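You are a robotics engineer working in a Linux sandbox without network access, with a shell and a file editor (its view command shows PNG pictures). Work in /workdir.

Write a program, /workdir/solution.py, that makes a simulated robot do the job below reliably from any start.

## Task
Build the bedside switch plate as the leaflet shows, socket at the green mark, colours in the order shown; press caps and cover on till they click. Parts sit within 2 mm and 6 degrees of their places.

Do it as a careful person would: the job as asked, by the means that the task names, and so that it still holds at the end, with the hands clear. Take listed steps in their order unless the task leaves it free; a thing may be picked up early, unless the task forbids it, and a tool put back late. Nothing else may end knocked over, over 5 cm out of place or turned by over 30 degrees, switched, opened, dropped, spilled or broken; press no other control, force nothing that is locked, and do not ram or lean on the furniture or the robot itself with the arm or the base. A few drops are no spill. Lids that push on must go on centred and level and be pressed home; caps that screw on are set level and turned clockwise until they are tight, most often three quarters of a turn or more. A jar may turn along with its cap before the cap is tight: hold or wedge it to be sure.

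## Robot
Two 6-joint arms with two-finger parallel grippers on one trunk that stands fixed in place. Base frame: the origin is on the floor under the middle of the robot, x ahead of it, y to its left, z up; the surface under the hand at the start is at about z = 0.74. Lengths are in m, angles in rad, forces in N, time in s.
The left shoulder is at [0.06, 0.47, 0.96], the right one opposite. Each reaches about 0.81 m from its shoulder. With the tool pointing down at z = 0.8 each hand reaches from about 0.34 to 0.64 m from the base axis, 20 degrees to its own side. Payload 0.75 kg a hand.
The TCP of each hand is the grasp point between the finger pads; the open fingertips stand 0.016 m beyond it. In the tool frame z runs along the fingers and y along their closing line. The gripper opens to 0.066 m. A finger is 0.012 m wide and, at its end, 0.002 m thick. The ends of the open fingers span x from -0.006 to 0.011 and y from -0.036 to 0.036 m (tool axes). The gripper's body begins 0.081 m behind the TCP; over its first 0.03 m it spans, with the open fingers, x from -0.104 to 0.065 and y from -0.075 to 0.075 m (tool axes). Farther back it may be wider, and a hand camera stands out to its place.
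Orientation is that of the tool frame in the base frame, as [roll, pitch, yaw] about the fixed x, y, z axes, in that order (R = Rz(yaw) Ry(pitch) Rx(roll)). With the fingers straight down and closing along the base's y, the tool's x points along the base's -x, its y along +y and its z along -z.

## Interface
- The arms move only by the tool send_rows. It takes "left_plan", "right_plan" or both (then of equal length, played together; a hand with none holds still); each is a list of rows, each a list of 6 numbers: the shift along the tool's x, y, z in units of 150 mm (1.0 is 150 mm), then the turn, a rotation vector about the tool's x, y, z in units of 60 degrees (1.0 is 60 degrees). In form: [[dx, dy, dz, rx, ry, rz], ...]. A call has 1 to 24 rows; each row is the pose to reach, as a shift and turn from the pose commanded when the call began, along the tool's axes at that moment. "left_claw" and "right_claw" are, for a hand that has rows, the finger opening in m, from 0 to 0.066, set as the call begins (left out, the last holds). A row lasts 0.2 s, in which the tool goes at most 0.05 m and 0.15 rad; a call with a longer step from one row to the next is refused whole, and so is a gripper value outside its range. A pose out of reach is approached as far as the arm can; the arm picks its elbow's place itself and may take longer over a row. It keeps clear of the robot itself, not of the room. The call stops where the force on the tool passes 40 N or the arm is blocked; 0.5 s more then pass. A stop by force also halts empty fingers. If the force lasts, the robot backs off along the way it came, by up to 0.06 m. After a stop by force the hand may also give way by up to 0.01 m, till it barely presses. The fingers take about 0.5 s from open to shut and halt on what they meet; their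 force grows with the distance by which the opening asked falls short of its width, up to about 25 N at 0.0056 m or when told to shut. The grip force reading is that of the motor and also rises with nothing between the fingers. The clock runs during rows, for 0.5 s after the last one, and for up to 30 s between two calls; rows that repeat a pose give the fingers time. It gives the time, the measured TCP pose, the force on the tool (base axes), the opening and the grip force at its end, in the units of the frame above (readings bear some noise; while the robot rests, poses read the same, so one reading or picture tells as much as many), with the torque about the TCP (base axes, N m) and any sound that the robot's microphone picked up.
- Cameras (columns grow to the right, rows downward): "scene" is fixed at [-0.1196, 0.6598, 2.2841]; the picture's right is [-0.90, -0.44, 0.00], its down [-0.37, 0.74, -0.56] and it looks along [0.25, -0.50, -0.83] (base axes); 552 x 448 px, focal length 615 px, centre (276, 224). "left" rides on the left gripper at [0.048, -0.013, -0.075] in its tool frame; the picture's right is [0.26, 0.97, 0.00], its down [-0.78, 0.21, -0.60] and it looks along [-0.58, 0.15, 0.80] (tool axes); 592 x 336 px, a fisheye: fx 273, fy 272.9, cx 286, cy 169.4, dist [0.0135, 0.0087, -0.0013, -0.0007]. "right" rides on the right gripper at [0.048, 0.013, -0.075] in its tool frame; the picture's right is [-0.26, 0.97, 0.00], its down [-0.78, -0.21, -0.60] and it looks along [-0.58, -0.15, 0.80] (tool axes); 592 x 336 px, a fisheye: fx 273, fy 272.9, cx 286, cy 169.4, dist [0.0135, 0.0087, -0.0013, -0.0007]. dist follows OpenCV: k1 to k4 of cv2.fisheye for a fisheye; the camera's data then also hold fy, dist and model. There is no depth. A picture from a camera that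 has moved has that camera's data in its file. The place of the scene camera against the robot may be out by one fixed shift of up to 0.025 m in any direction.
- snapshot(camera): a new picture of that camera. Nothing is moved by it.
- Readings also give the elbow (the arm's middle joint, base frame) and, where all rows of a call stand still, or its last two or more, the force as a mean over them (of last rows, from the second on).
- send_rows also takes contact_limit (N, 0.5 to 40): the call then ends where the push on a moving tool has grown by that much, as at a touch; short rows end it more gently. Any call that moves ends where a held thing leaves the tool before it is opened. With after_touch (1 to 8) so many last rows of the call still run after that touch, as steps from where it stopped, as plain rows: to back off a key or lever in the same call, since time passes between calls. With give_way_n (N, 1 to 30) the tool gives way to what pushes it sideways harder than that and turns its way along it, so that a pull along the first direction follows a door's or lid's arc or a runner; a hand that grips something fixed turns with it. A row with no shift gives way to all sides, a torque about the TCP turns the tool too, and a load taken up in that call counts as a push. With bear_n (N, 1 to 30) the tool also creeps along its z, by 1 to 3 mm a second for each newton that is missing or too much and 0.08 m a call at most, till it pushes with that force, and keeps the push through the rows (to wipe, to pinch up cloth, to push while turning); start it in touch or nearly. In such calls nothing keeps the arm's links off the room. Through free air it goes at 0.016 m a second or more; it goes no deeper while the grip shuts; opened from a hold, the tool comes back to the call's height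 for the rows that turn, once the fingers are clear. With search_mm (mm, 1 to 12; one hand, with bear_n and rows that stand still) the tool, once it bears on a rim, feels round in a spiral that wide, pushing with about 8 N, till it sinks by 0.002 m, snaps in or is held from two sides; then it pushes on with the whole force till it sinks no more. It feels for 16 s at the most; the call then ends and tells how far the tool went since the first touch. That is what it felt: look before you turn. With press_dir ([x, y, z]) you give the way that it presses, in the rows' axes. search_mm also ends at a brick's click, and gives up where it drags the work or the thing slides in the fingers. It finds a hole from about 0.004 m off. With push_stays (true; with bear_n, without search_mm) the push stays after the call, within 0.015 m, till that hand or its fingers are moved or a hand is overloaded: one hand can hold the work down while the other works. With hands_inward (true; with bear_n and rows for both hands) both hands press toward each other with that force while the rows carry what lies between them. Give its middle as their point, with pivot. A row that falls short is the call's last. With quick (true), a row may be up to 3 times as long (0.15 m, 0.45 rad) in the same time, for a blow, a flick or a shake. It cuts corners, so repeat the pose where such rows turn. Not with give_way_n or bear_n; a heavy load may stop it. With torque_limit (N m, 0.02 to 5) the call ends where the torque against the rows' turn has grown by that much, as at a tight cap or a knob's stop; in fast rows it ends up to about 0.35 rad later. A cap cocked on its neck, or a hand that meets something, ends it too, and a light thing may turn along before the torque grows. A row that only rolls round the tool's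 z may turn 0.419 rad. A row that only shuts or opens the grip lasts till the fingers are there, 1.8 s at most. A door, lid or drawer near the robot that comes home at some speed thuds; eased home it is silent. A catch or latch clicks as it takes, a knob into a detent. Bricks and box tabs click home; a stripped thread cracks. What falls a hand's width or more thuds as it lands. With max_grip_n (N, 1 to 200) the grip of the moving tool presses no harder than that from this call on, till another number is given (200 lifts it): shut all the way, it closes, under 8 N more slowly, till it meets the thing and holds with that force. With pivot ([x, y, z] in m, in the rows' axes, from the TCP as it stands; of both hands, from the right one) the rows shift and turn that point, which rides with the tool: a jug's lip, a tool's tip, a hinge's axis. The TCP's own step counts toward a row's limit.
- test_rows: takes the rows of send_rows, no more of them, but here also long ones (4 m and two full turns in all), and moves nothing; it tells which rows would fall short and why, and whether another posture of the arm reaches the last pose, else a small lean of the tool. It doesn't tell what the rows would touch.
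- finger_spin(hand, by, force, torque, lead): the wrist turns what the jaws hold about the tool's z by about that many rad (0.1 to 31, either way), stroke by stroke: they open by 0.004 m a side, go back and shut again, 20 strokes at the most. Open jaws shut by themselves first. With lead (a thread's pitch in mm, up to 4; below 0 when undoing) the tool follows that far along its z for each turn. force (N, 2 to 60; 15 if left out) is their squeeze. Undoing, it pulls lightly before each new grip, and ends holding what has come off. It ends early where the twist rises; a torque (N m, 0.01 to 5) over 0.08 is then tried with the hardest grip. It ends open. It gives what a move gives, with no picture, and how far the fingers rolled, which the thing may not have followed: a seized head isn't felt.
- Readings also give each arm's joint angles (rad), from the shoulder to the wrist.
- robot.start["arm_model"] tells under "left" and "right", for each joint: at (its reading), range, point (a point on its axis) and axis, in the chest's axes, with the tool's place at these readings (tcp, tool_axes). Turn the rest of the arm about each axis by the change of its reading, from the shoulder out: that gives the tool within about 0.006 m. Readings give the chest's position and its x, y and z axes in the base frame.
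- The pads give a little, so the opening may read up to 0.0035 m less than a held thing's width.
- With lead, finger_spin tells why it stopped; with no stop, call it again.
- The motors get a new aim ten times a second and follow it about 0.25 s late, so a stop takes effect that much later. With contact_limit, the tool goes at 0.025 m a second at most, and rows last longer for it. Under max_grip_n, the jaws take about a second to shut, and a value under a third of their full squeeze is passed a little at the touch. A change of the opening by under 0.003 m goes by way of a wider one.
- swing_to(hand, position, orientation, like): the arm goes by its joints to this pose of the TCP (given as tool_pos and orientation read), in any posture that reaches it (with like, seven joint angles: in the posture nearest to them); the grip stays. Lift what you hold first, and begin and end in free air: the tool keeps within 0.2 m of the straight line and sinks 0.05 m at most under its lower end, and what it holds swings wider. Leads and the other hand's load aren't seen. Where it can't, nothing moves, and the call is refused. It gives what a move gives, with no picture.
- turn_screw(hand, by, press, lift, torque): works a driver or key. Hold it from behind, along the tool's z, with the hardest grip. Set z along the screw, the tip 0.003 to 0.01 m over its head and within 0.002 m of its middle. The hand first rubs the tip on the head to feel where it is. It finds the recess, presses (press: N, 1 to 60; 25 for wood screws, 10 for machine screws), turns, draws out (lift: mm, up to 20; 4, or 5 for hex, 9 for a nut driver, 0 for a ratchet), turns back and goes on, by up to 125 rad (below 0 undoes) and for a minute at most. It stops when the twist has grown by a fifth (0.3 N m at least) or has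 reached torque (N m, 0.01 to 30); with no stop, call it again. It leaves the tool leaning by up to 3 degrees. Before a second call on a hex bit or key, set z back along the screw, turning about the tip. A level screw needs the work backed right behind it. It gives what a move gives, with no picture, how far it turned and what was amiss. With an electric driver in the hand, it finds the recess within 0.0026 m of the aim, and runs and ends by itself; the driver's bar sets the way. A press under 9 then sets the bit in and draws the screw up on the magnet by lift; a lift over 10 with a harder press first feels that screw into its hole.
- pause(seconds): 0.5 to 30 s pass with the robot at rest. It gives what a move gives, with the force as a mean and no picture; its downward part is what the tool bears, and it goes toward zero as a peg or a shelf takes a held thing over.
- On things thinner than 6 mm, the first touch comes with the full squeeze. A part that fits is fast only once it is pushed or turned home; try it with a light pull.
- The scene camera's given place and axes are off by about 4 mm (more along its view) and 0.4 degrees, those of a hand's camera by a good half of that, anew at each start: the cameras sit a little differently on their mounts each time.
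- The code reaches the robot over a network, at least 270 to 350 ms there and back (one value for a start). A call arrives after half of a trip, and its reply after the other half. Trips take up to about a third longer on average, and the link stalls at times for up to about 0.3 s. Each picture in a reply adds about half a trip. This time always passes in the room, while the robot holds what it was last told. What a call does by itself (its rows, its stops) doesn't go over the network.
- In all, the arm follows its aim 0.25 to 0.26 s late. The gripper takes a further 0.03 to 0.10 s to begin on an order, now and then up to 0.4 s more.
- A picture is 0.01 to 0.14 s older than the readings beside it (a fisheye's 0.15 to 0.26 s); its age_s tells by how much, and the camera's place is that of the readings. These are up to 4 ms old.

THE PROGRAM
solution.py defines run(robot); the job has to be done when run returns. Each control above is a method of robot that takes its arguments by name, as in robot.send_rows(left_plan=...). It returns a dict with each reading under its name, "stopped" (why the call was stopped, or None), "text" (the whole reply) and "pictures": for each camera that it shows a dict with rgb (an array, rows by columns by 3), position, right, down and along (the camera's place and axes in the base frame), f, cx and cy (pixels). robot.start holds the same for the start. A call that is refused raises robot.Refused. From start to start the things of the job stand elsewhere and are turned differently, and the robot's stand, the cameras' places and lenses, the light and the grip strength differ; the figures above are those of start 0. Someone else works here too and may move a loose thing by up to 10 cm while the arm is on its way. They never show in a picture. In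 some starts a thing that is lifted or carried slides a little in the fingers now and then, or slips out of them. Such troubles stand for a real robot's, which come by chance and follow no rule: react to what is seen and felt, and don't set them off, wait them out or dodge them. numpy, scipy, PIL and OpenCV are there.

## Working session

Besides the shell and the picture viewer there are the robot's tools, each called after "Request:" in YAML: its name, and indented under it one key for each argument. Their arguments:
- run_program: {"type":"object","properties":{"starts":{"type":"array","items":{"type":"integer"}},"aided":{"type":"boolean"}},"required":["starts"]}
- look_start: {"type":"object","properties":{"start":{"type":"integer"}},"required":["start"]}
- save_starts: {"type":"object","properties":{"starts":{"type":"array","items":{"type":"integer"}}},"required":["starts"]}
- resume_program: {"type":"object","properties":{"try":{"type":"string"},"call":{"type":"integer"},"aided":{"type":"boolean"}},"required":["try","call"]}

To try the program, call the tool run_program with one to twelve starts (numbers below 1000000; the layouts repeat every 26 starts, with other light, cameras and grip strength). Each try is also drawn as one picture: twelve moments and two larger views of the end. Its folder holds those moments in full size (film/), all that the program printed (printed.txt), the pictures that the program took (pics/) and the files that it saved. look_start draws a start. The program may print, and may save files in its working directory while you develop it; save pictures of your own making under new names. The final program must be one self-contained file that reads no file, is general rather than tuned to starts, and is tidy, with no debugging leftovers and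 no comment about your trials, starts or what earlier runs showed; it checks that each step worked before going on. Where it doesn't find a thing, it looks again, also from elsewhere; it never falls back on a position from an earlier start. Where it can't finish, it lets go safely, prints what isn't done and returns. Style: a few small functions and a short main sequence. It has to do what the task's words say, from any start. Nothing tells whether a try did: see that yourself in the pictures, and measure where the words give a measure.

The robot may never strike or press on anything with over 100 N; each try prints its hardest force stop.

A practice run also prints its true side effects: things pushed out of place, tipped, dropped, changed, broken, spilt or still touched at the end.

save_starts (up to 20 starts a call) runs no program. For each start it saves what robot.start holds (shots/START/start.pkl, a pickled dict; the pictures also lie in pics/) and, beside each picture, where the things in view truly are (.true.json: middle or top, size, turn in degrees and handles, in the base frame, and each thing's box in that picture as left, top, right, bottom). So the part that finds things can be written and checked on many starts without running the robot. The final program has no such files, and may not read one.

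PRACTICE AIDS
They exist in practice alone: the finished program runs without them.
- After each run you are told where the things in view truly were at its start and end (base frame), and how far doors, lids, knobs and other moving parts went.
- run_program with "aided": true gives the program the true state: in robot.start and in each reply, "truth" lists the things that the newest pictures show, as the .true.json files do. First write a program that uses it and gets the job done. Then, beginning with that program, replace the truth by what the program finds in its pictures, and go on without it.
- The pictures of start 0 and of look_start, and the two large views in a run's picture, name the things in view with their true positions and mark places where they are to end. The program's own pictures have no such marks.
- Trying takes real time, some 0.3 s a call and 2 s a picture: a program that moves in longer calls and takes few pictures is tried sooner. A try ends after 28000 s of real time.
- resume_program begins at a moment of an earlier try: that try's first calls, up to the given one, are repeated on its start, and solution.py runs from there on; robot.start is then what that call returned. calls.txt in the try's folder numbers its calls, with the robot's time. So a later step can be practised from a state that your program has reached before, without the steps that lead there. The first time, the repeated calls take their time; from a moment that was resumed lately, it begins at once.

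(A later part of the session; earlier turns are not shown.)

```bash
cd /workdir && cat dev/p6_job.py
```

```text
# ---------------------------------------------------------------- the job

WORK_HALF_WIDTH = 0.42   # the hands keep within this of the box, along the row
AWAY = -np.pi / 2        # the grip's yaw at which the hand's camera looks away from the robot
SLIDES = [((0.25, 0.2, 0.4), 0.2),   # how far a part may have moved in the fingers (mm, degrees)
          ((0.7, 0.3, 2.5), 0.3), ((2, 0.5, 3), (1, 5, 1))]


class Bench:
    """The two arms, the box and what is known of the parts."""

    def __init__(self, robot):
        self.left, self.right = Arm(robot, "left"), Arm(robot, "right")
        self.parts, self.box = leaflet(), None
        self.fixed = []                          # shapes and poses of what stands in the way
        self.busy = None                         # the arm that moved last
        self.troubles = Trouble, robot.Refused

    def clicks(self):
        return self.left.clicks + self.right.clicks

    def landmarks(self):
        frame = self.parts[0]
        return [(BOX, self.box)] + [(FRAME, frame.pose)] * frame.seated

    def things(self, but=None):
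        return [(part.shape, part.pose) for part in self.parts if part.pose is not None and part is not but]

    def room(self, points, but=None):
        """How far the points keep from all things and from the work area's ends."""
        ends = WORK_HALF_WIDTH - np.abs(apply(inv(self.box), points)[..., 0]).max(-1)
        return clearance(points, self.things(but) + self.fixed), ends

    def can_be(self, part, frame):
        """Whether the part can be at this pose; only a fallen plate lies over other things."""
        return part.may_lean or self.room(apply(raised(frame, 4), part.shape.points * (0.7, 0.7, 0)), part)[0] > 0

    def look(self, arm):
        if arm.load:
            arm.load.pose = arm.tool @ arm.held
        frame = self.parts[0]
        return arm.look(self.landmarks(), self.things(but=frame if frame.seated else None))

    def detour(self, arm, target, points, height, depth):
        """A way with the hand's points above a height, and across no farther back than depth (mm)."""
        ends = [arm.drawn_in(raised(at, max(0, height - (apply(at, points)[:, 2].min() - TABLE_Z) / MM)))
                for at in (arm.tool, target)]
        beyond = [apply(inv(self.box), at[:3, 3])[1] - depth * MM for at in ends]
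        corners = ends[:1] + [pose(-by * self.box[:3, 1]) @ at for at, by in zip(ends, beyond) if by > 0] + ends[1:]
        legs = [arm.route(start, end) for start, end in zip(corners, corners[1:])]
        return sum(legs, []) if all(legs) else []

    def travel(self, arm, target, opening=None):
        """Go to a pose over all that stands between, and round the leaflet."""
        self.busy, points, enough = arm, hand_points(max(opening or 0, arm.opening / MM)), 0.012
        if arm.load:
            points = np.vstack([points, apply(arm.held, arm.load.shape.points)])
            enough += 0.2 * arm.load.shape.half.max()
        best, most = None, -np.inf
        for height, depth in product(range(45, 130, 7), (1000, 50, 0)):
            way = self.detour(arm, target, points, height, depth)
            swept = [apply(at, points) for a, b in zip(way, way[1:]) for at in between(a, b, 0.008, 0.1)]
            room = self.room(np.vstack(swept), arm.load)[0] if way else -np.inf
            if room > most + MM:
                best, most = way, room
            if most > enough:
                break
        if best is None:
            raise Trouble(f"the {arm.side} arm finds no way")
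        arm.move(*best, target, opening=opening, step=0.03 if arm.load else 0.04)

    def park(self, arm):
        place = (-410, -240, 170) if arm is self.left else (210, -110, 120)
        target = self.box @ grip(*place, AWAY if arm is self.left else -0.5)
        if norm(gap(arm.tool, target)[:3]) > 0.03:
            self.travel(arm, target, 66)

    def make_way(self, arm, place):
        """Park the other arm if it is near a place that this one goes to."""
        other = self.left if arm is self.right else self.right
        if other is self.left or norm(gap(other.tool, place)[:2]) < 0.4:
            self.park(other)


def calibrate(bench):
    """Find the box, which sets the frame for all else, and adjust both arms to it."""
    left, right = bench.left, bench.right
    left.anchor()
    right.anchor()
    left.move(grip(280, 180, 960, np.pi), step=0.04)
    seen, view = find_box(right, [grip(x, y, 970, np.pi) for x, y in ((432, -190), (400, -160), (480, -240), (380, -280))])
    level = about(right.tool[:3, 3] + (0, 0, 0.2), np.r_[0, 0, 0, np.cross(seen[:3, 2], (0, 0, 1))]) @ seen
    bench.box = pose((*level[:2, 3], TABLE_Z), (0, 0, yaw_of(level)))
    right.calibrate(view, bench.landmarks(), seen=seen)
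    right.calibrate(view, bench.landmarks())
    views = [view]
    for station in (grip(-150, -110, 165, AWAY), grip(0, -60, 120, AWAY), grip(190, -100, 165, AWAY), grip(90, 0, 110)):
        right.move(right.drawn_in(bench.box @ station), step=0.04)
        views.append(bench.look(right))
    bench.fixed = [(BOX, bench.box), (TRUNK, np.eye(4))] + find_sheet(views, bench.box)
    bench.park(right)
    seen, view = find_box(left, [grip(x, y, 950, 150 * DEG, lean * DEG)
                                 for x, y, lean in ((395, -40, 20), (385, -70, 30), (440, -30, 30))])
    left.calibrate(view, bench.landmarks(), seen=seen)
    left.calibrate(view, bench.landmarks())
    left.move(grip(400, 40, 860, 110 * DEG, 10 * DEG), step=0.04)
    bench.look(left)


def survey(bench, arm, parts, columns=(220, 310), rows=(-260, -180, -100, -20, 55)):
    """Look over an arm's side of the table and note where these parts stand."""
    side, views = -1 if arm is bench.left else 1, []
    for x, y in [(x, y) for row, y in enumerate(rows) for x in columns[::(-1) ** row]]:
        stations = [bench.box @ grip(side * x, y, 165, AWAY, lean * DEG) for lean in range(15 * (y > 0), 50, 5)]
        station = next((at for at in stations if arm.slack(at) > 0.15), None)
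        if station is not None and bench.room(apply(station, hand_points(66)))[0] > 0.012:
            bench.make_way(arm, station)
            bench.travel(arm, station, 66)
            views.append(bench.look(arm))
    found = [(score + 0.1 * (part.shape.half[0] > 0.02) - 0.15 * times_near(at, part.mistaken), at, name)
             for name, part in {part.name: part for part in parts}.items() for score, at in sightings(views, part)]
    for _, at, name in sorted(found, key=lambda sighting: -sighting[0]):
        part = next((part for part in parts if part.name == name and part.pose is None), None)
        if part and bench.can_be(part, at):
            part.pose = at
            if part.stand is None:
                part.stand = at
                bench.fixed += [(bar, at @ under) for bar, under in REST * part.plate]


def search(bench, part):
    """Look for a part round where it was lost, then on its own side of the table, then all over."""
    arms = (bench.right, bench.left) if part.clicks else (bench.left, bench.right)
    rounds = [(arm, grid) for grid in ((), ((110, 265), (-280, -215, -150, -85, -20, 45))) for arm in arms]
    if part.lost is not None:
        x, y, _ = apply(inv(bench.box), part.lost[:3, 3]) / MM
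        rounds.insert(0, (bench.right, ((x - 50, x + 50), (y - 100, y - 40))))
    for arm, grid in rounds:
        survey(bench, arm, [part], *grid)
        if part.pose is not None:
            return
    raise Trouble("it is nowhere to be seen")


def askew(yaw):
    """How far closing fingers turn a part that they meet at this yaw."""
    return (yaw + np.pi / 4) % (np.pi / 2) - np.pi / 4


def hold_on(pinch, yaw, lean):
    """The tool's pose on a block, and the width between the fingers; the farthest reach takes only the near end."""
    (x, y, _), size, heading = pinch.mean(1), np.ptp(pinch[:2], axis=1), np.array([np.cos(yaw), np.sin(yaw)])
    short = max(0, lean / DEG - 47) / 13 * (size @ np.abs(heading) / 2 - 3) - 7 * np.sin(lean)
    return shift(*short * heading) @ grip(x, y, pinch[2, 0] + 4.8 * abs(np.sin(lean)), yaw, lean), size[::-1] @ np.abs(heading)


def best_hold(bench, part, arms, yaws, leans, goal, squeeze=np.inf):
    """The cost, arm, hold and width that take the part to a goal most upright and with most room.

    Holds that have been tried count as worse. Left out are those that lack more
    room than squeeze and those that would jam on two corners.
    """
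    options, diagonal = [], norm(np.ptp(part.pinch[:2], axis=1))
    for yaw, lean in product(yaws, np.array(leans) * DEG):
        hold, width = hold_on(part.pinch, yaw, lean)
        ends = part.pose @ hold, goal @ spin(-askew(yaw)) @ hold
        points = np.vstack([apply(at, hand_points(width + 9)) for at in ends] + [apply(ends[0] @ shift(z=-55), hand_points(66))])
        things, sides = bench.room(points[points[:, 2] > TABLE_Z + 0.08 * part.plate], part)
        cost = abs(lean) + 0.1 * abs(yaw) + 2 * abs(np.sin(2 * yaw)) + 0.4 * times_near(ends[0], part.tried)
        cost += 60 * max(0, 0.008 - things) + 20 * max(0, -sides)
        if width < 0.93 * diagonal and min(things, sides / 5) > -squeeze and points[:, 2].min() > TABLE_Z - 0.008:
            options += [(cost, arm, hold, width, ends) for arm in arms]
    plans = []
    for cost, arm, hold, width, ends in sorted(options, key=lambda option: option[0]):
        if all(cost < plan[0] for plan in plans):
            slack = arm.slack(*(near for at in ends for near in (at, raised(at, 45), at @ shift(z=-55))))
            if slack > 0.08:
                plans.append((cost + 1.5 * max(0, 0.5 - slack), arm, hold, width))
    return min(plans, key=lambda plan: plan[0], default=None)


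def locate(bench, arm, part, spread):
    """Refine a loose part's pose from close by, and make sure that it is that part."""
    def fit(at, wide):
        return view.fit(part.shape, at, part.doubt(at, wide, wide), bench.things(but=part), starts=150)

    view, expected = bench.look(arm), part.pose
    frame, match = fit(expected, spread)
    if spread > 2 and on_table(expected):
        fits = [fit(at, spread) for at in view.candidates(part.shape, expected[2, 3], 8)
                if norm(gap(at, expected)[:3]) < 2 * part.shape.half.max() and bench.can_be(part, at)]
        frame, _ = max(fits + [(frame, match)], key=lambda fit: fit[1] - norm(gap(expected, fit[0]) * (2, 2, 0, 0, 0, 0.1)))
        fits = [fit(frame @ spin(quarter * np.pi / 2), 1.5) for quarter in range(4)]
        frame, match = max(fits, key=lambda fit: fit[1] - 0.025 * abs(gap(bench.box, fit[0])[5]))
    part.pose = frame
    if match < 0.42 or likeness(view, part, frame) < 0.2:
        part.lose(expected)
    if part.pose is None or not times_near(frame, [expected]):
        part.mistaken += (expected,)
        raise Trouble("it is not where it was seen")


def track(bench, arm):
    """See how the part lies in the hand now; tells whether it was seen there."""
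    if arm.opening < 4 * MM:
        raise Trouble("it slipped out of the fingers")
    view, shape = bench.look(arm), arm.load.shape
    expected = arm.tool @ arm.held
    view.claim(bench.landmarks(), [(shape, expected)])
    fits = [view.fit(shape, expected, doubt(*slide, arm.tool), centre=(arm.tool @ TIPS)[:3, 3]) for slide in SLIDES]
    frame, match = max(fits, key=lambda fit: fit[1] - norm(gap(expected, fit[0]).reshape(2, 3), axis=1) @ (14, 1))
    if match > 0.35:
        arm.held = inv(arm.tool) @ frame
    return match > 0.35


def reach_for(bench, part, arm, hold, width):
    """Bring the open fingers round the part, looking at it twice on the way."""
    bench.make_way(arm, part.pose)
    bench.travel(arm, part.pose @ hold @ shift(z=-55), 66)
    part.tried += (part.pose @ hold,)
    roomy = not part.plate and bench.room(apply(part.pose @ hold, hand_points(width + 18)), part)[0] > 0.006
    for back, spread in ((20, 5), (0, 1.5)):
        locate(bench, arm, part, spread)
        target = part.pose @ hold @ shift(z=-back)
        arm.move(target, opening=min(66, width + (18 if roomy else 9)), step=0.012, free=back > 0)
        if gap(target, arm.tool)[2] > (11 if back else 7) * MM:
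            raise Trouble("the hand is blocked")


def pick(bench, part, arm, hold, width):
    reach_for(bench, part, arm, hold, width)
    arm.fingers(0)
    turn = askew(yaw_of(hold))
    if not -7 < arm.opening / MM - hold_on(part.pinch, yaw_of(hold) - turn, 0)[1] < 1.5:
        raise Trouble("the fingers did not close on it")
    arm.load = part
    arm.held = nudged(inv(hold), gap(inv(hold), inv(arm.tool) @ part.pose) * (1, 0, 1, 0, 1, 0)) @ spin(turn)
    if on_table(part.pose):
        part.stand = part.pose
    arm.move(raised(arm.tool, 12), step=0.012)
    if not track(bench, arm):
        raise Trouble("it is not seen in the hand")


def let_go(arm):
    """Take the strain off the held part, open the fingers a little and rise."""
    arm.move(arm.tool, free=False)
    arm.load.pose, arm.load = arm.tool @ arm.held, None
    arm.fingers(min(66, arm.opening / MM + 9))
    arm.move(raised(arm.tool, 12), raised(arm.tool, 12) @ shift(z=-20), step=0.012)


def set_down(bench, arm, spot):
    part = arm.load
    bench.travel(arm, arm.drawn_in(raised(spot @ inv(arm.held), 12)))
    track(bench, arm)
    down = arm.drawn_in(raised(spot @ inv(arm.held), -5))
    arm.move(raised(down, 12), down, step=0.004, free=False)
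    let_go(arm)
    part.pose = raised(down @ arm.held, 5)


def free_spot(bench, part, arm, reach):
    """A clear place near the part, no farther than reach from an arm's shoulder."""
    x, y = np.meshgrid(np.arange(-340, 340, 8), np.arange(-190, 120, 8))
    spots = apply(bench.box, np.c_[x.ravel(), y.ravel(), np.zeros(x.size)] * MM)
    hold, width = hold_on(part.pinch, 0, 0)
    footprint = part.shape.points[::3] * (1, 1, 0) - (0, 0, 0.02)
    needed = np.vstack([footprint, apply(hold, hand_points(width))]) @ bench.box[:3, :3].T
    room = bench.room(spots[:, None] + needed, part)[0]
    stretch = norm((spots - arm.chain.pivots[1])[:, :2], axis=1)
    cost = norm(spots - part.pose[:3, 3], axis=1) + 20 * (0.022 - room).clip(0) + 20 * (stretch - reach).clip(0)
    return pose(spots[cost.argmin()], (0, 0, yaw_of(bench.box)))


def bring_near(bench, part):
    """Move a part that the right hand cannot take upright toward where it can."""
    arms, options = (bench.left, bench.right), []
    for detour, *toward in ((0, bench.right, 0.555), (1, bench.left, 0.58), (1.3, bench.left, 0.65), (1.6, bench.right, 0.65)):
        spot = free_spot(bench, part, *toward)
        plan = best_hold(bench, part, arms, np.arange(-11, 13) * 15 * DEG, range(0, 65, 5), spot)
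        if plan:
            options.append((plan[0] + detour + 3 * times_near(spot, [part.pose]), spot, *plan[1:]))
    if not options:
        part.mistaken += (part.pose,)
        part.lose(part.pose)
        raise Trouble("no hand reaches it")
    _, spot, arm, hold, width = min(options, key=lambda option: option[0])
    pick(bench, part, arm, hold, width)
    set_down(bench, arm, spot)


def fetch(bench, part):
    """Get the part into the right hand."""
    if part.pose is None:
        search(bench, part)
    movable, mouth = not part.plate, bench.box @ part.seat @ part.entry
    for squeeze in (0.002, 0.01, np.inf):
        plan = best_hold(bench, part, [bench.right], [AWAY if part.shape is FRAME else 0],
                         range(-24, 13, 4) if movable else [0], mouth, squeeze if movable else np.inf)
        if plan:
            return pick(bench, part, *plan[1:])
        bring_near(bench, part)
    raise Trouble("the right hand does not reach it")


def insert(bench, part):
    """Lower the held part onto what it fits, trying again where it stands on a rim."""
    arm, seat, clicks = bench.right, bench.box @ part.seat, bench.clicks()
    bench.travel(arm, arm.drawn_in(raised(seat @ part.entry @ inv(arm.held), 30 if part.plate else 24)))
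    track(bench, arm)
    for attempt in range(10):
        aside = 0.4 * np.sqrt(max(0, attempt - 1))
        mouth = seat @ shift(aside * np.cos(2.4 * attempt), aside * np.sin(2.4 * attempt)) @ part.entry
        for height in (12, 4):
            arm.move(raised(mouth @ inv(arm.held), height), step=0.004)
            track(bench, arm)
        arm.move(raised(mouth @ inv(arm.held), -6.5), step=0.003, free=False)
        if bench.clicks() > clicks or gap(mouth, arm.tool @ arm.held)[2] < -2.9 * MM:
            if any(part.stroke):
                arm.move(shift(*seat[:3, :3] @ part.stroke) @ arm.tool, step=0.004, free=False)
            return
    raise Trouble("it does not go in")


def inspect(bench, part):
    """Look how a part that has been let go over its place lies; tells whether it is there."""
    arm, seat = bench.right, bench.box @ part.seat
    part.pose = seat
    station = grip(0, -45, 70, AWAY) if part.plate else grip(15, 0, part.shape.height / MM + 40, 0, 6 * DEG)
    bench.travel(arm, arm.drawn_in(seat @ station), 66)
    view = bench.look(arm)
    caps = [(other.shape, other.pose) for other in bench.parts if other.clicks and other.seated and part.plate]
    if caps:
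        below = [(part.shape, raised(seat, -1))]
        view.camera = inv(about(seat[:3, 3], view.align(caps, seat[:3, 3], doubt(1.5, 0.3), below)[0])) @ view.camera
        view.claim(caps, below)
    fits = [view.fit(part.shape, seat, doubt((3, 3, 1), (0.3, 0.2, 1), seat), caps)]
    fits += [view.fit(part.shape, seat @ shift(6 * x, 7 * y, 8) @ pose(turn=(-0.23 * y, 0.05 * x, 0)),
                      doubt((wide, wide, 2), (wide, 0.5 if part.plate else 3, 1), seat), caps)
             for x, y, wide in product((-1, 0, 1), (-1, 0, 1), (2, 5))]
    part.pose, match = max(fits, key=lambda fit: fit[1])
    return match > 0.5 and likeness(view, part, part.pose) > 0.2


def nudge(bench, cover, beyond=0.0):
    """Push the cover by its low edge to the middle, or so far beyond, for the opposite rail to drop off the caps."""
    arm, seat, half = bench.right, bench.box @ cover.seat, cover.shape.half
    lie = inv(seat) @ cover.pose
    low = lie[:2, 3] + lie[:2, 2] * half
    side = np.sign(low) * (np.abs(low) == np.abs(low).max())
    ways = [[seat @ grip(*side * (half / MM + out), 3, 0, lean * DEG) for out in (18 + np.abs(lie[:2, 3]) / MM, 6 - beyond)]
            for lean in range(0, 30, 5)]
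    ways += [[seat @ grip(*side * (half / MM + out), 3, AWAY, lean * DEG) for out in (22 + np.abs(lie[:2, 3]) / MM, 9 - beyond)]
             for lean in range(0, 40, 5)]
    start, end = max(ways, key=lambda way: min(0.3, arm.slack(*way)))
    bench.travel(arm, arm.drawn_in(raised(start, 35)), 0)
    bench.look(arm)
    arm.move(start, step=0.012)
    arm.move(end, step=0.003, free=False)
    arm.move(start, arm.drawn_in(raised(start, 35)), step=0.012)


def settle(bench, part):
    """Whether a part that has been let go lies in its place; the cover is helped there."""
    for attempt in range(7):
        if not inspect(bench, part):
            break
        if np.abs(apply(part.pose - bench.box @ part.seat, part.shape.points)).max() < 5.5 * MM:
            return True
        if part.shape is not COVER:
            break
        nudge(bench, part, 0.7 * attempt)
    part.lose(bench.box @ part.seat)
    return False


def press(bench, part, depth):
    """Press on a part with the fingertips, the cover on its rails; tells whether its top is at its height."""
    arm, opening = bench.right, 62 if part.plate else 14
    tops = [bench.box @ part.seat @ grip(0, 0, part.shape.height / MM, 0, lean * DEG) for lean in (0, 6, 12)]
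    top = max(tops, key=lambda at: min(0.45, arm.slack(at)))
    bench.travel(arm, raised(top, 22), opening)
    arm.move(raised(top, -depth), step=0.004, free=False)
    level = -1.5 < gap(top, arm.tool)[2] / MM < 5.5
    arm.move(raised(top, 24), step=0.012, opening=opening + 4)
    return level


def press_home(bench, part):
    """Press the part down, then harder, and what has come loose too, till a click has been heard for each."""
    clicking = [other for other in bench.parts if other.clicks and (other.seated or other is part)]
    before = bench.clicks()
    if not press(bench, part, 9):
        raise Trouble("it does not go down")
    if part.shape is COVER and bench.clicks() == before:
        nudge(bench, part)
    for depth, other in product((13, 17), reversed(clicking)):
        if bench.clicks() < len(clicking):
            press(bench, other, depth)
    if bench.clicks() < len(clicking):
        raise Trouble("it does not click")


def fit_part(bench, part):
    over_place = part.pose is None and part.lost is not None and norm(gap(part.lost, bench.box @ part.seat)[:2]) < 0.04
    if not (over_place and settle(bench, part)):
        fetch(bench, part)
        insert(bench, part)
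        let_go(bench.right)
        if part.plate and not settle(bench, part):
            raise Trouble("it does not lie in its place")
    if part.shape is not FRAME:
        press_home(bench, part)
    part.pose, part.seated = bench.box @ part.seat, True


def recover(bench):
    """Get the busy arm free and its hand empty; what it holds goes back where it stood, unless it is caught."""
    arm = bench.busy
    try:
        arm.fingers(0 if arm.load else min(66, arm.opening / MM + 9))
        if arm.load and arm.opening < 4 * MM:
            arm.load.lose(arm.tool @ arm.held)
            arm.load = None
        arm.move(arm.drawn_in(raised(arm.tool, 35 * (arm.tool[2, 3] < TABLE_Z + 0.13))), step=0.012, free=False)
        arm.anchor()
        if arm.load:
            set_down(bench, arm, arm.load.stand)
    finally:
        arm.load = None
        for part in bench.parts:
            if not (part.seated or part.pose is None or on_table(part.pose)):
                part.lose(part.pose)


def persist(bench, step, *arguments):
    """Do a step, starting it afresh a few times where it goes wrong."""
    for attempt in range(7):
        try:
            if attempt:
                recover(bench)
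            return step(bench, *arguments)
        except bench.troubles as trouble:
            last = trouble
    raise last


def withdraw(bench):
    """Empty the hands and take them away from the work."""
    if bench.busy.load:
        recover(bench)
    for arm in (bench.busy, bench.left, bench.right):
        bench.park(arm)
    bench.right.move(raised(bench.right.tool, 70))


def run(robot):
    bench = Bench(robot)
    try:
        calibrate(bench)
        persist(bench, survey, bench.left, [part for part in bench.parts if not part.clicks])
        persist(bench, survey, bench.right, [part for part in bench.parts if part.clicks])
        for part in bench.parts:
            persist(bench, fit_part, part)
    except bench.troubles as trouble:
        print(f"Not fitted: {', '.join(part.name for part in bench.parts if not part.seated)} ({trouble}).")
    try:
        if bench.busy:
            persist(bench, withdraw)
    except bench.troubles as trouble:
        print(f"The hands are not clear ({trouble}).")
```

```bash
cd /workdir && cat dev/p1_base.py dev/p2_shapes.py dev/p3_view.py
```

```text
"""Builds the bedside switch plate: grid frame, modules, caps and cover.

Every thing is a wire model that is fitted to the edges in the hand cameras'
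pictures. The back box is the landmark on which both arms calibrate themselves.
The right hand assembles; the left one brings it the modules it cannot reach.
"""
from dataclasses import dataclass
from functools import cached_property
from itertools import product

import cv2
import numpy as np
from scipy.spatial.transform import Rotation

MM, DEG = 1e-3, np.pi / 180
TABLE_Z = 0.74
inv, norm = np.linalg.inv, np.linalg.norm


class Trouble(Exception):
    """A step did not work out."""


# ---------------------------------------------------------------- poses (4 x 4)

def pose(position=(0, 0, 0), turn=(0, 0, 0)):
    result = np.eye(4)
    result[:3, :3] = Rotation.from_rotvec(turn).as_matrix()
    result[:3, 3] = position
    return result


def placed(position, axes):
    return pose(position, Rotation.from_matrix(np.transpose(axes)).as_rotvec())


def shift(x=0.0, y=0.0, z=0.0):
    """A translation given in millimetres."""
    return pose(np.array([x, y, z]) * MM)


def raised(frame, millimetres):
    return shift(z=millimetres) @ frame


def on_table(frame):
    return frame[2, 3] < TABLE_Z + 0.02


def spin(angle):
    return pose(turn=(0, 0, angle))


def yaw_of(frame):
    return np.arctan2(frame[1, 0], frame[0, 0])


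def apply(frame, points):
    return points @ frame[:3, :3].T + frame[:3, 3]


def gap(start, end):
    """Shift and rotation vector, in base axes, that lead from one pose to another."""
    turn = Rotation.from_matrix(end[:3, :3] @ start[:3, :3].T).as_rotvec()
    return np.r_[end[:3, 3] - start[:3, 3], turn]


def times_near(frame, others):
    """How many of the other poses are much the same as this one."""
    return sum(norm(gap(frame, other) / np.repeat([0.018, 20 * DEG], 3)) < 1 for other in others)


def about(centre, twist):
    """The motion that turns about a point and then shifts."""
    return pose(centre + twist[:3], twist[3:]) @ pose(-centre)


def nudged(frame, twist):
    return about(frame[:3, 3], twist) @ frame


def between(start, end, step, turn_step):
    """Poses on the straight way to end, no farther apart than the given steps."""
    twist = gap(start, end)
    count = int(max(norm(twist[:3]) / step, norm(twist[3:]) / turn_step)) + 1
    return [nudged(start, twist * i / count) for i in range(1, count + 1)]


def doubt(millimetres, degrees, axes=np.eye(4)):
    """Covariance of a pose, from its standard deviations along the given axes."""
    turn = np.kron(np.eye(2), axes[:3, :3])
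    spread = np.r_[np.ones(3) * millimetres * MM, np.ones(3) * degrees * DEG]
    return turn @ np.diag(spread ** 2) @ turn.T


# ---------------------------------------------------------------- the parts
# Sizes are in mm. A part's origin is the middle of its underside; x runs along
# the row of modules, away from the socket, and y away from the green mark.

def block(half_x, half_y, bottom, top, x=0.0, y=0.0):
    return np.array([[x - half_x, x + half_x], [y - half_y, y + half_y], [bottom, top]])


def loop(corners):
    return list(zip(corners, np.roll(corners, -1, axis=0)))


def outline(solid, level=1):
    """The edges round a block's top (level 1) or underside (level 0)."""
    x, y, z = solid
    return loop([(x[i], y[j], z[level]) for i, j in ((0, 0), (1, 0), (1, 1), (0, 1))])


def wire(solid):
    low, high = outline(solid, 0), outline(solid, 1)
    return low + high + [(a[0], b[0]) for a, b in zip(low, high)]


def ring(x, y, z, radius):
    return loop([(x + 1.08 * radius * np.cos(a), y + 1.08 * radius * np.sin(a), z)
                 for a in np.arange(8) * np.pi / 4])


class Shape:
    """Blocks that hide what lies behind them, and points along the edges that show."""

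    def __init__(self, solids, lines, step=2.0):
        self.solids = np.array(solids).reshape(-1, 3, 2) * MM
        points, tangents = [], []
        for a, b in np.array(lines, float):
            count = max(1, round(norm(b - a) / step))
            points += [a + (b - a) * (i + 0.5) / count for i in range(count)]
            tangents += [(b - a) / norm(b - a)] * count
        self.points, self.tangents = np.array(points) * MM, np.array(tangents)
        self.half = self.solids[:, :2, 1].max(0, initial=0)
        self.height = self.solids[:, 2, 1].max(initial=0)


PITCH = 22.2
BOX_TOP, FRAME_TOP, FLANGE_FOOT, FLANGE_TOP, CAP_TOP, REST_TOP = 52.0, 5.0, 24.5, 26.5, 12.0, 12.0
PRINT_TOP = CAP_TOP + 0.25
DRIFT = 0.8   # a part comes down this much farther from the robot than it is aimed
GREEN_MARK = block(23.8, 7, 12, 14, -67.5, -53.6)


def box_shape():
    body, board = block(113.9, 39.1, 12, BOX_TOP), block(136, 62.1, 0, 12)
    lines = wire(body) + outline(board) + outline(GREEN_MARK) + outline(block(94.9, 36.3, 0, BOX_TOP))
    for x in (-126, 126):
        lines += ring(x, -52.1, 13.4, 4.1) + ring(x, 52.1, 13.4, 4.1)
    return Shape([body, board], lines, 3.0)


def frame_shape():
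    plate = block(115, 40, 0, FRAME_TOP)
    lines = outline(plate) + ring(-104, 0, FRAME_TOP, 2.5) + ring(104, 0, FRAME_TOP, 2.5)
    ribs = np.array([-4, -2, -1, 0, 1, 2, 3, 4]) * PITCH
    for a, b in zip(ribs, ribs[1:]):
        lines += outline(block((b - a) / 2 - 0.9, 20.5, 0, FRAME_TOP, (a + b) / 2))
    return Shape([plate], lines, 3.0)


def module_shape(extra):
    body = block(9.6 + extra, 19.8, 0.8, FLANGE_FOOT)
    flange = block(10.9 + extra, 22.05, FLANGE_FOOT, FLANGE_TOP)
    boss = block(6.9 + extra, 14.85, FLANGE_TOP, 34.2)
    return Shape([body, flange, boss], wire(body) + outline(flange) + wire(boss))


def cap_shape(extra, marks):
    body = block(10.4 + extra, 21.8, 0, CAP_TOP)
    return Shape([body], wire(body) + marks)


def cover_shape():
    solids = [solid for side in (-1, 1) for solid in (
        block(119, 10.4, 4, 10, 0, 34.2 * side), block(119, 9, 0, 10, 0, 35 * side), block(13.5, 44, 4, 10, 105.5 * side))]
    lower = outline(block(89.9, 23.9, 0, 0))[::2] + outline(block(90.9, 23.5, 0, 4))[1::2]
    return Shape(solids, outline(block(119.5, 44.7, 0, 10)) + outline(block(89.9, 23.5, 0, 10)) + lower, 3.0)


def sheet_shape():
    """The leaflet with its panels and its picture from above, from the middle of its foot."""
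    sheet = block(212, 152, -2, 0, 0, 152)
    lines = outline(sheet) + outline(block(70.5, 33.5, 0, 0, 130.5, 44)) + outline(block(62.5, 24, 0, 0, 130.5, 44))
    lines += [((-203, y, 0), (203, y, 0)) for y in (97, 186)] + [((51, 8, 0), (51, 97, 0))]
    lines += [((x, low, 0), (x, 275, 0)) for x, low in ((-203, 8), (-101.5, 8), (0, 97), (101.5, 97), (203, 97))]
    return Shape([sheet], lines, 6.0)


def finger_corners(opening, side):
    """Corners of a finger's outline as its camera sees it, in tool axes (mm)."""
    corners = np.array([(-22.4, 5.55, -40), (-2.05, -0.05, 16.6), (7.55, -0.05, 16.6),
                        (7.55, 2.6, 16.6), (15.05, 18, -20)])
    return (corners + (0, opening / MM / 2, 0)) * (1, side, 1)


def fingers_shape(opening):
    fingers = [finger_corners(opening, side) for side in (-1, 1)]
    return Shape([], [corners[i:i + 2] for corners in fingers for i in (0, 1, 3)], 1.0)


BOX, FRAME, COVER, SHEET = box_shape(), frame_shape(), cover_shape(), sheet_shape()
TRUNK = Shape([block(135, 250, 0, 1500)], [])
SHEET_WITH_MARGIN = Shape([block(230, 170, -2, 18, 0, 152)], [])
REST = [(Shape([bar], wire(bar)), shift(x, 0, -REST_TOP))
        for x, bar in ((-94, block(6, 50, 0, REST_TOP)), (0, block(94, 6, 0, 4)), (94, block(6, 50, 0, REST_TOP)))]


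@dataclass(eq=False)
class Part:
    name: str
    shape: Shape
    seat: np.ndarray          # its place, from the box
    entry: np.ndarray         # its pose, from its place, as it meets what it fits on
    stroke: tuple             # its last way in the fingers once it has entered (mm)
    pinch: np.ndarray         # the block that the fingers grip
    tint: tuple = (1, 1, 1)   # its hue beside the table's
    dark: bool = False
    symbol: tuple = ()        # spots (x, y) on its top that stand out from it
    clicks: bool = False
    pose: np.ndarray = None
    stand: np.ndarray = None  # where it last stood on the table
    lost: np.ndarray = None   # where it was before it slipped out of the hand or went missing
    seated: bool = False
    mistaken: tuple = ()      # poses at which it was sought in vain
    tried: tuple = ()         # tool poses at which it was reached for

    @property
    def plate(self):
        return self.shape in (FRAME, COVER)

    @property
    def may_lean(self):
        return self.plate and self.lost is not None

    def doubt(self, frame, millimetres, degrees):
        """Covariance of a guess at its pose."""
        height, roll, pitch = (1.5 * millimetres, 2 * degrees, degrees) if self.may_lean else (0.7, 0.3, 0.3)
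        return doubt((millimetres, millimetres, height), (roll, pitch, degrees), frame)

    def lose(self, frame):
        self.pose, self.lost = None, frame


def module(name, slot, wide=0, **looks):
    extra = wide * PITCH / 2
    return Part(name, module_shape(extra), shift(slot * PITCH, 0, BOX_TOP + FRAME_TOP - FLANGE_FOOT),
                shift(0, -DRIFT, FLANGE_FOOT), (0, 0, -5), block(10.9 + extra, 22.05, 13, FLANGE_TOP), **looks)


def cap(name, slot, wide=0, rings=(), marks=(), **looks):
    extra, foot = wide * PITCH / 2, BOX_TOP + FRAME_TOP + FLANGE_TOP - FLANGE_FOOT
    marks = [*marks, *(line for x, y, radius in rings for line in ring(x, y, PRINT_TOP, radius))]
    return Part(name, cap_shape(extra, marks), shift(slot * PITCH, 0, foot),
                shift(0, -DRIFT, 8), (0, 0, 0), block(10.4 + extra, 21.8, 2, CAP_TOP), clicks=True, **looks)


def leaflet():
    """The parts in the order of the leaflet's steps."""
    black = dict(dark=True, symbol=((0, -4.6), (0, 4.6)), rings=((0, -4.6, 3), (0, 4.6, 3)))
    holes = [(x, y, radius + rim) for x, y, radius in ((0, 11.7, 3.4), (-10.6, -9.2, 2.3), (10.6, -9.2, 2.3))
             for rim in (0, 1.5)]
    blade = np.array([(0, 0, PRINT_TOP), (7.2, -3.1, PRINT_TOP), (7.2, 3.1, PRINT_TOP)])
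    fan = [line for quarter in range(4) for line in loop(apply(spin(quarter * np.pi / 2), blade))]
    corner_first = shift(2.5, -21.9 - DRIFT, 28) @ pose(turn=(-12 * DEG, 3 * DEG, 0)) @ shift(y=23.9)
    return [
        Part("grid frame", FRAME, shift(z=BOX_TOP), shift(0.5, -DRIFT, 7), (0, 0, -7), block(PITCH + 0.9, 20, -5.5, FRAME_TOP)),
        module("socket module", -3, wide=1, dark=True),
        *[module("switch module", slot - 1.5, tint=(1, 0.95, 0.77)) for slot in range(5)],
        module("lamp module", 3.5, tint=(1, 0.77, 0.1)),
        cap("socket face", -3, wide=1, dark=True, rings=holes),
        cap("red rocker", -1.5, tint=(1, 0.2, 0.1), rings=((0, 0, 4.3), (0, 0, 5.8))),
        cap("black rocker", -0.5, **black),
        cap("white rocker", 0.5, tint=(1, 0.98, 0.88), symbol=((0, 0),), rings=((0, 0, 2.3),)),
        cap("blue rocker", 1.5, tint=(0.14, 0.51, 1), marks=fan),
        cap("black rocker", 2.5, **black),
        cap("orange lens", 3.5, tint=(1, 0.51, 0.05)),
        Part("cover plate", COVER, shift(z=BOX_TOP + FRAME_TOP), corner_first, (-4.5, -4.5, 0),
             block(20, 10.6, 0, 10, 0, -34.1), dark=True, clicks=True),
    ]

# ---------------------------------------------------------------- seeing

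def hidden(points, eye, shape, frame, margin):
    """Which points have a solid of the shape, grown by the margin, before them."""
    back = inv(frame)
    start = apply(back, points)[:, None]
    way = apply(back, eye) - start + 1e-12
    low = (shape.solids[:, :, 0] - margin - start) / way
    high = (shape.solids[:, :, 1] + margin - start) / way
    return (np.minimum(low, high).max(2).clip(0) < np.maximum(low, high).min(2)).any(1)


class View:
    """One picture of a hand camera, with the camera's pose."""

    def __init__(self, picture, camera):
        self.camera = camera
        self.image = cv2.GaussianBlur(picture["rgb"].astype(np.float32), (0, 0), 0.7)
        self.focal = np.array([picture["f"], picture["fy"]])
        self.centre = np.array([picture["cx"], picture["cy"]]) - 0.5
        self.lens = np.r_[picture["dist"][::-1], 1.0]
        self.free = np.zeros(self.image.shape[:2], np.float32)
        cv2.circle(self.free, tuple(self.centre.astype(int)), int(1.07 * picture["f"]), 1, -1)
        self.free[:3] = self.free[-3:] = self.free[:, :3] = self.free[:, -3:] = 0
        self.unclaimed = np.ones_like(self.free)

    def project(self, points):
        local = apply(inv(self.camera), points)
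        radius = norm(local[..., :2], axis=-1, keepdims=True) + 1e-12
        angle = np.minimum(np.arctan2(radius, local[..., 2:]), 1.7)
        bent = angle * np.polyval(self.lens, angle ** 2)
        return self.centre + self.focal * local[..., :2] * bent / radius

    @staticmethod
    def sample(image, pixels, how=cv2.INTER_CUBIC):
        grid = pixels.astype(np.float32).reshape(len(pixels), -1, 2)
        values = cv2.remap(image, grid, None, how, borderMode=cv2.BORDER_REPLICATE)
        return values.reshape(pixels.shape[:-1] + image.shape[2:])

    def shows(self, points):
        return self.sample(self.free, self.project(points), cv2.INTER_NEAREST) > 0

    def mask_fingers(self, tool, opening):
        for side in (-1, 1):
            outward = np.array([0, opening / MM / 2, 0])
            root = (np.array([(-33, 8, -70), (-25, 38, -70), (19, 27, -40)]) + outward) * (1, side, 1)
            knuckle = np.array([(x, y, z) for y in (13, 40) for x, z in
                                ((-30, -75), (14, -36), (22, -38), (27, -45), (26, -56), (5, -72))])
            for corners in (np.vstack([finger_corners(opening, side), root]),
                            (knuckle + outward) * (1, side, 1)):
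                cloud = np.linspace(corners[:, None], corners[None], 5).reshape(-1, 3)
                hull = cv2.convexHull(self.project(apply(tool, cloud * MM)).round().astype(np.int32))
                cv2.fillConvexPoly(self.free, hull, 0)
                cv2.polylines(self.free, [hull], True, 0, 5)

    def visible(self, things, blockers=()):
        """Edge points and directions of the (shape, pose) pairs that nothing hides."""
        points = np.vstack([apply(frame, shape.points) for shape, frame in things])
        tangents = np.vstack([shape.tangents @ frame[:3, :3].T for shape, frame in things])
        seen = self.shows(points)
        for group, margin in ((things, -0.1 * MM), (blockers, 1.5 * MM)):
            for shape, frame in group:
                seen[seen] = ~hidden(points[seen], self.camera[:3, 3], shape, frame, margin)
        return points[seen], tangents[seen]

    def claim(self, things, blockers):
        """Keep the edges of known things out of later fits."""
        points, tangents = self.visible(things, blockers)
        strokes = self.project(np.stack([points - 1.5 * MM * tangents, points + 1.5 * MM * tangents], 1))
        cv2.polylines(self.unclaimed, list(strokes.round().astype(np.int32)), False, 0, 3)

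    def edges_across(self, pixels, alongs, normals, reach):
        """For every half pixel along each normal: the nearest edge's offset and weight."""
        steps = np.arange(-reach - 1, reach + 1.25, 0.5)
        line = pixels[:, None] + steps[:, None] * normals[:, None]
        profile = np.mean([self.sample(self.image, line + aside * alongs[:, None]) for aside in range(-2, 3)], axis=0)
        slope = norm(profile[:, 2:] - profile[:, :-2], axis=2)
        before, here, after = slope[:, :-2], slope[:, 1:-1], slope[:, 2:]
        contrast = here / (0.38 * profile[:, 2:-2].mean(2) + 22)
        peak = (here > before) & (here >= after) & (contrast > 0.025)
        offset = steps[2:-2] + 0.25 * np.clip((before - after) / (before - 2 * here + after - 1e-6), -1, 1)
        weight = peak * contrast ** 2 / (contrast ** 2 + 0.06 ** 2)
        weight *= self.sample(self.unclaimed, line[:, 2:-2], cv2.INTER_NEAREST)
        index = np.arange(peak.shape[1])
        below = np.maximum.accumulate(np.where(peak, index, -999), axis=1)
        above = np.minimum.accumulate(np.where(peak, index, 999)[:, ::-1], axis=1)[:, ::-1]
        nearest = np.where(index - below < above - index, below, above).clip(0, index[-1])
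        return np.take_along_axis(offset, nearest, 1), np.take_along_axis(weight, nearest, 1)

    def align(self, things, centre, covariance, blockers=(), starts=80):
        """The motion about centre that lays the things' edges on the picture's.

        Returns it as a twist, with the share of edges that match and the
        information matrix of the fit.
        """
        twist, prior = np.zeros(6), inv(covariance)
        scatter = np.random.default_rng(0).normal(size=(starts, 6)) @ np.linalg.cholesky(covariance).T
        scatter[0] = 0
        for guesses, widths in ((scatter, (4, 3, 2, 1.5, 1, 1, 0.7)),
                                (scatter[:starts // 4 + 1] * 0.2, (2, 1.5, 1, 0.7, 0.7)),
                                (scatter[:1] * 0, (0.7, 0.7, 0.7))):
            motion = about(centre, twist)
            points, tangents = self.visible([(shape, motion @ frame) for shape, frame in things], blockers)
            if len(points) < 20:
                return np.zeros(6), 0.0, np.zeros((6, 6))
            pixels = self.project(points)
            flow = np.stack([self.project(points + d * 1e-5) - pixels for d in np.eye(3)], 2) / 1e-5
            alongs = np.einsum("nij,nj->ni", flow, tangents) * MM
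            normals = alongs[:, ::-1] * (1, -1) / norm(alongs, axis=1, keepdims=True)
            push = np.einsum("ni,nij->nj", normals, flow)
            jacobian = np.hstack([push, np.cross(points - centre - twist[:3], push)])
            squares = (jacobian[:, :, None] * jacobian[:, None]).reshape(-1, 36)
            reach = int(min(60, np.abs(guesses @ jacobian.T).max() + 5))
            offsets, weights = self.edges_across(pixels, alongs, normals, reach)
            rows = np.arange(len(points))
            for width in widths:
                moved = guesses @ jacobian.T
                columns = (2 * (moved + reach)).round().astype(int).clip(0, 4 * reach)
                miss = offsets[rows, columns] - moved
                trust = weights[rows, columns] * np.exp(-0.5 * (miss / width) ** 2)
                information = (trust @ squares).reshape(-1, 6, 6)
                pull = (trust * miss) @ jacobian - (twist + guesses) @ prior
                guesses = guesses + np.linalg.solve(information + prior, pull[..., None])[..., 0]
            total = twist + guesses
            best = np.argmax(trust.sum(1) - 0.5 * ((total @ prior) * total).sum(1))
            twist = total[best]
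        return twist, trust[best].mean(), information[best]

    def fit(self, shape, frame, covariance, blockers=(), centre=None, starts=80):
        """A thing's pose, refined from a guess, and how well it matches."""
        centre = frame[:3, 3] if centre is None else centre
        twist, match, _ = self.align([(shape, frame)], centre, covariance, blockers, starts)
        return about(centre, twist) @ frame, match

    @cached_property
    def white(self):
        """The colour of the lit table."""
        pixels = self.image[::4, ::4][self.free[::4, ::4] > 0]
        order = np.argsort(pixels.sum(1))
        return pixels[order[int(0.7 * len(order)):int(0.9 * len(order))]].mean(0)

    def colours(self, points):
        """The colours at those points that the picture shows, beside the table's."""
        return (self.sample(self.image, self.project(points))[self.shows(points)] + 4) / (self.white + 4)

    def candidates(self, shape, foot, count):
        """Likely poses of a shape that stands level at a height, best first."""
        cell = (3 if shape.half[0] > 0.05 else 1.5) * MM
        span, middle = np.arange(-120, 120) * cell, self.camera[:3, 3] + 0.12 * self.camera[:3, 2]
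        ground = np.dstack(np.meshgrid(middle[0] + span, middle[1] + span))
        level = (np.abs(shape.tangents[:, 2]) < 0.1) & (shape.points[:, 2] > 0.75 * shape.points[:, 2].max())
        size = int(norm(shape.points[level, :2], axis=1).max() / cell) + 2
        layers = {}
        for height in np.unique(shape.points[level, 2]):
            plane = np.dstack([ground, np.full(ground.shape[:2], foot + height)])
            flat = self.sample(self.image, self.project(plane))
            dy, dx = np.gradient(flat, axis=(0, 1)) / (0.25 * flat.mean(2, keepdims=True) + 55)
            grain = ((dx + 1j * dy) ** 2).sum(2)
            grain *= self.shows(plane) / (np.abs(grain) + 0.06 ** 2)
            layers[height] = [cv2.GaussianBlur(part.astype(np.float32), (0, 0), 0.8)
                              for part in (grain.real, grain.imag)]
        yaws = np.arange(-np.pi, 0, 2.2 / size)
        scores = np.zeros((len(yaws),) + ground.shape[:2], np.float32)
        for score, yaw in zip(scores, yaws):
            for height, layer in layers.items():
                chosen = level & (shape.points[:, 2] == height)
                x, y, _ = (apply(spin(yaw), shape.points[chosen]) / cell).round().astype(int).T + size
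                expected = -(apply(spin(yaw), shape.tangents[chosen]) @ (1, 1j, 0)) ** 2
                for part, values in zip(layer, (expected.real, expected.imag)):
                    kernel = np.zeros((2 * size + 1,) * 2, np.float32)
                    np.add.at(kernel, (y, x), values / level.sum())
                    score += cv2.filter2D(part, -1, kernel, borderType=cv2.BORDER_CONSTANT)
        top = scores.max(0)
        peaks = np.argwhere((top == cv2.dilate(top, np.ones((9, 9)))) & (top > 0.08))
        peaks = sorted(map(tuple, peaks), key=lambda at: -top[at])[:count]
        return [pose((*ground[at], foot), (0, 0, yaws[scores[:, at[0], at[1]].argmax()])) for at in peaks]
```

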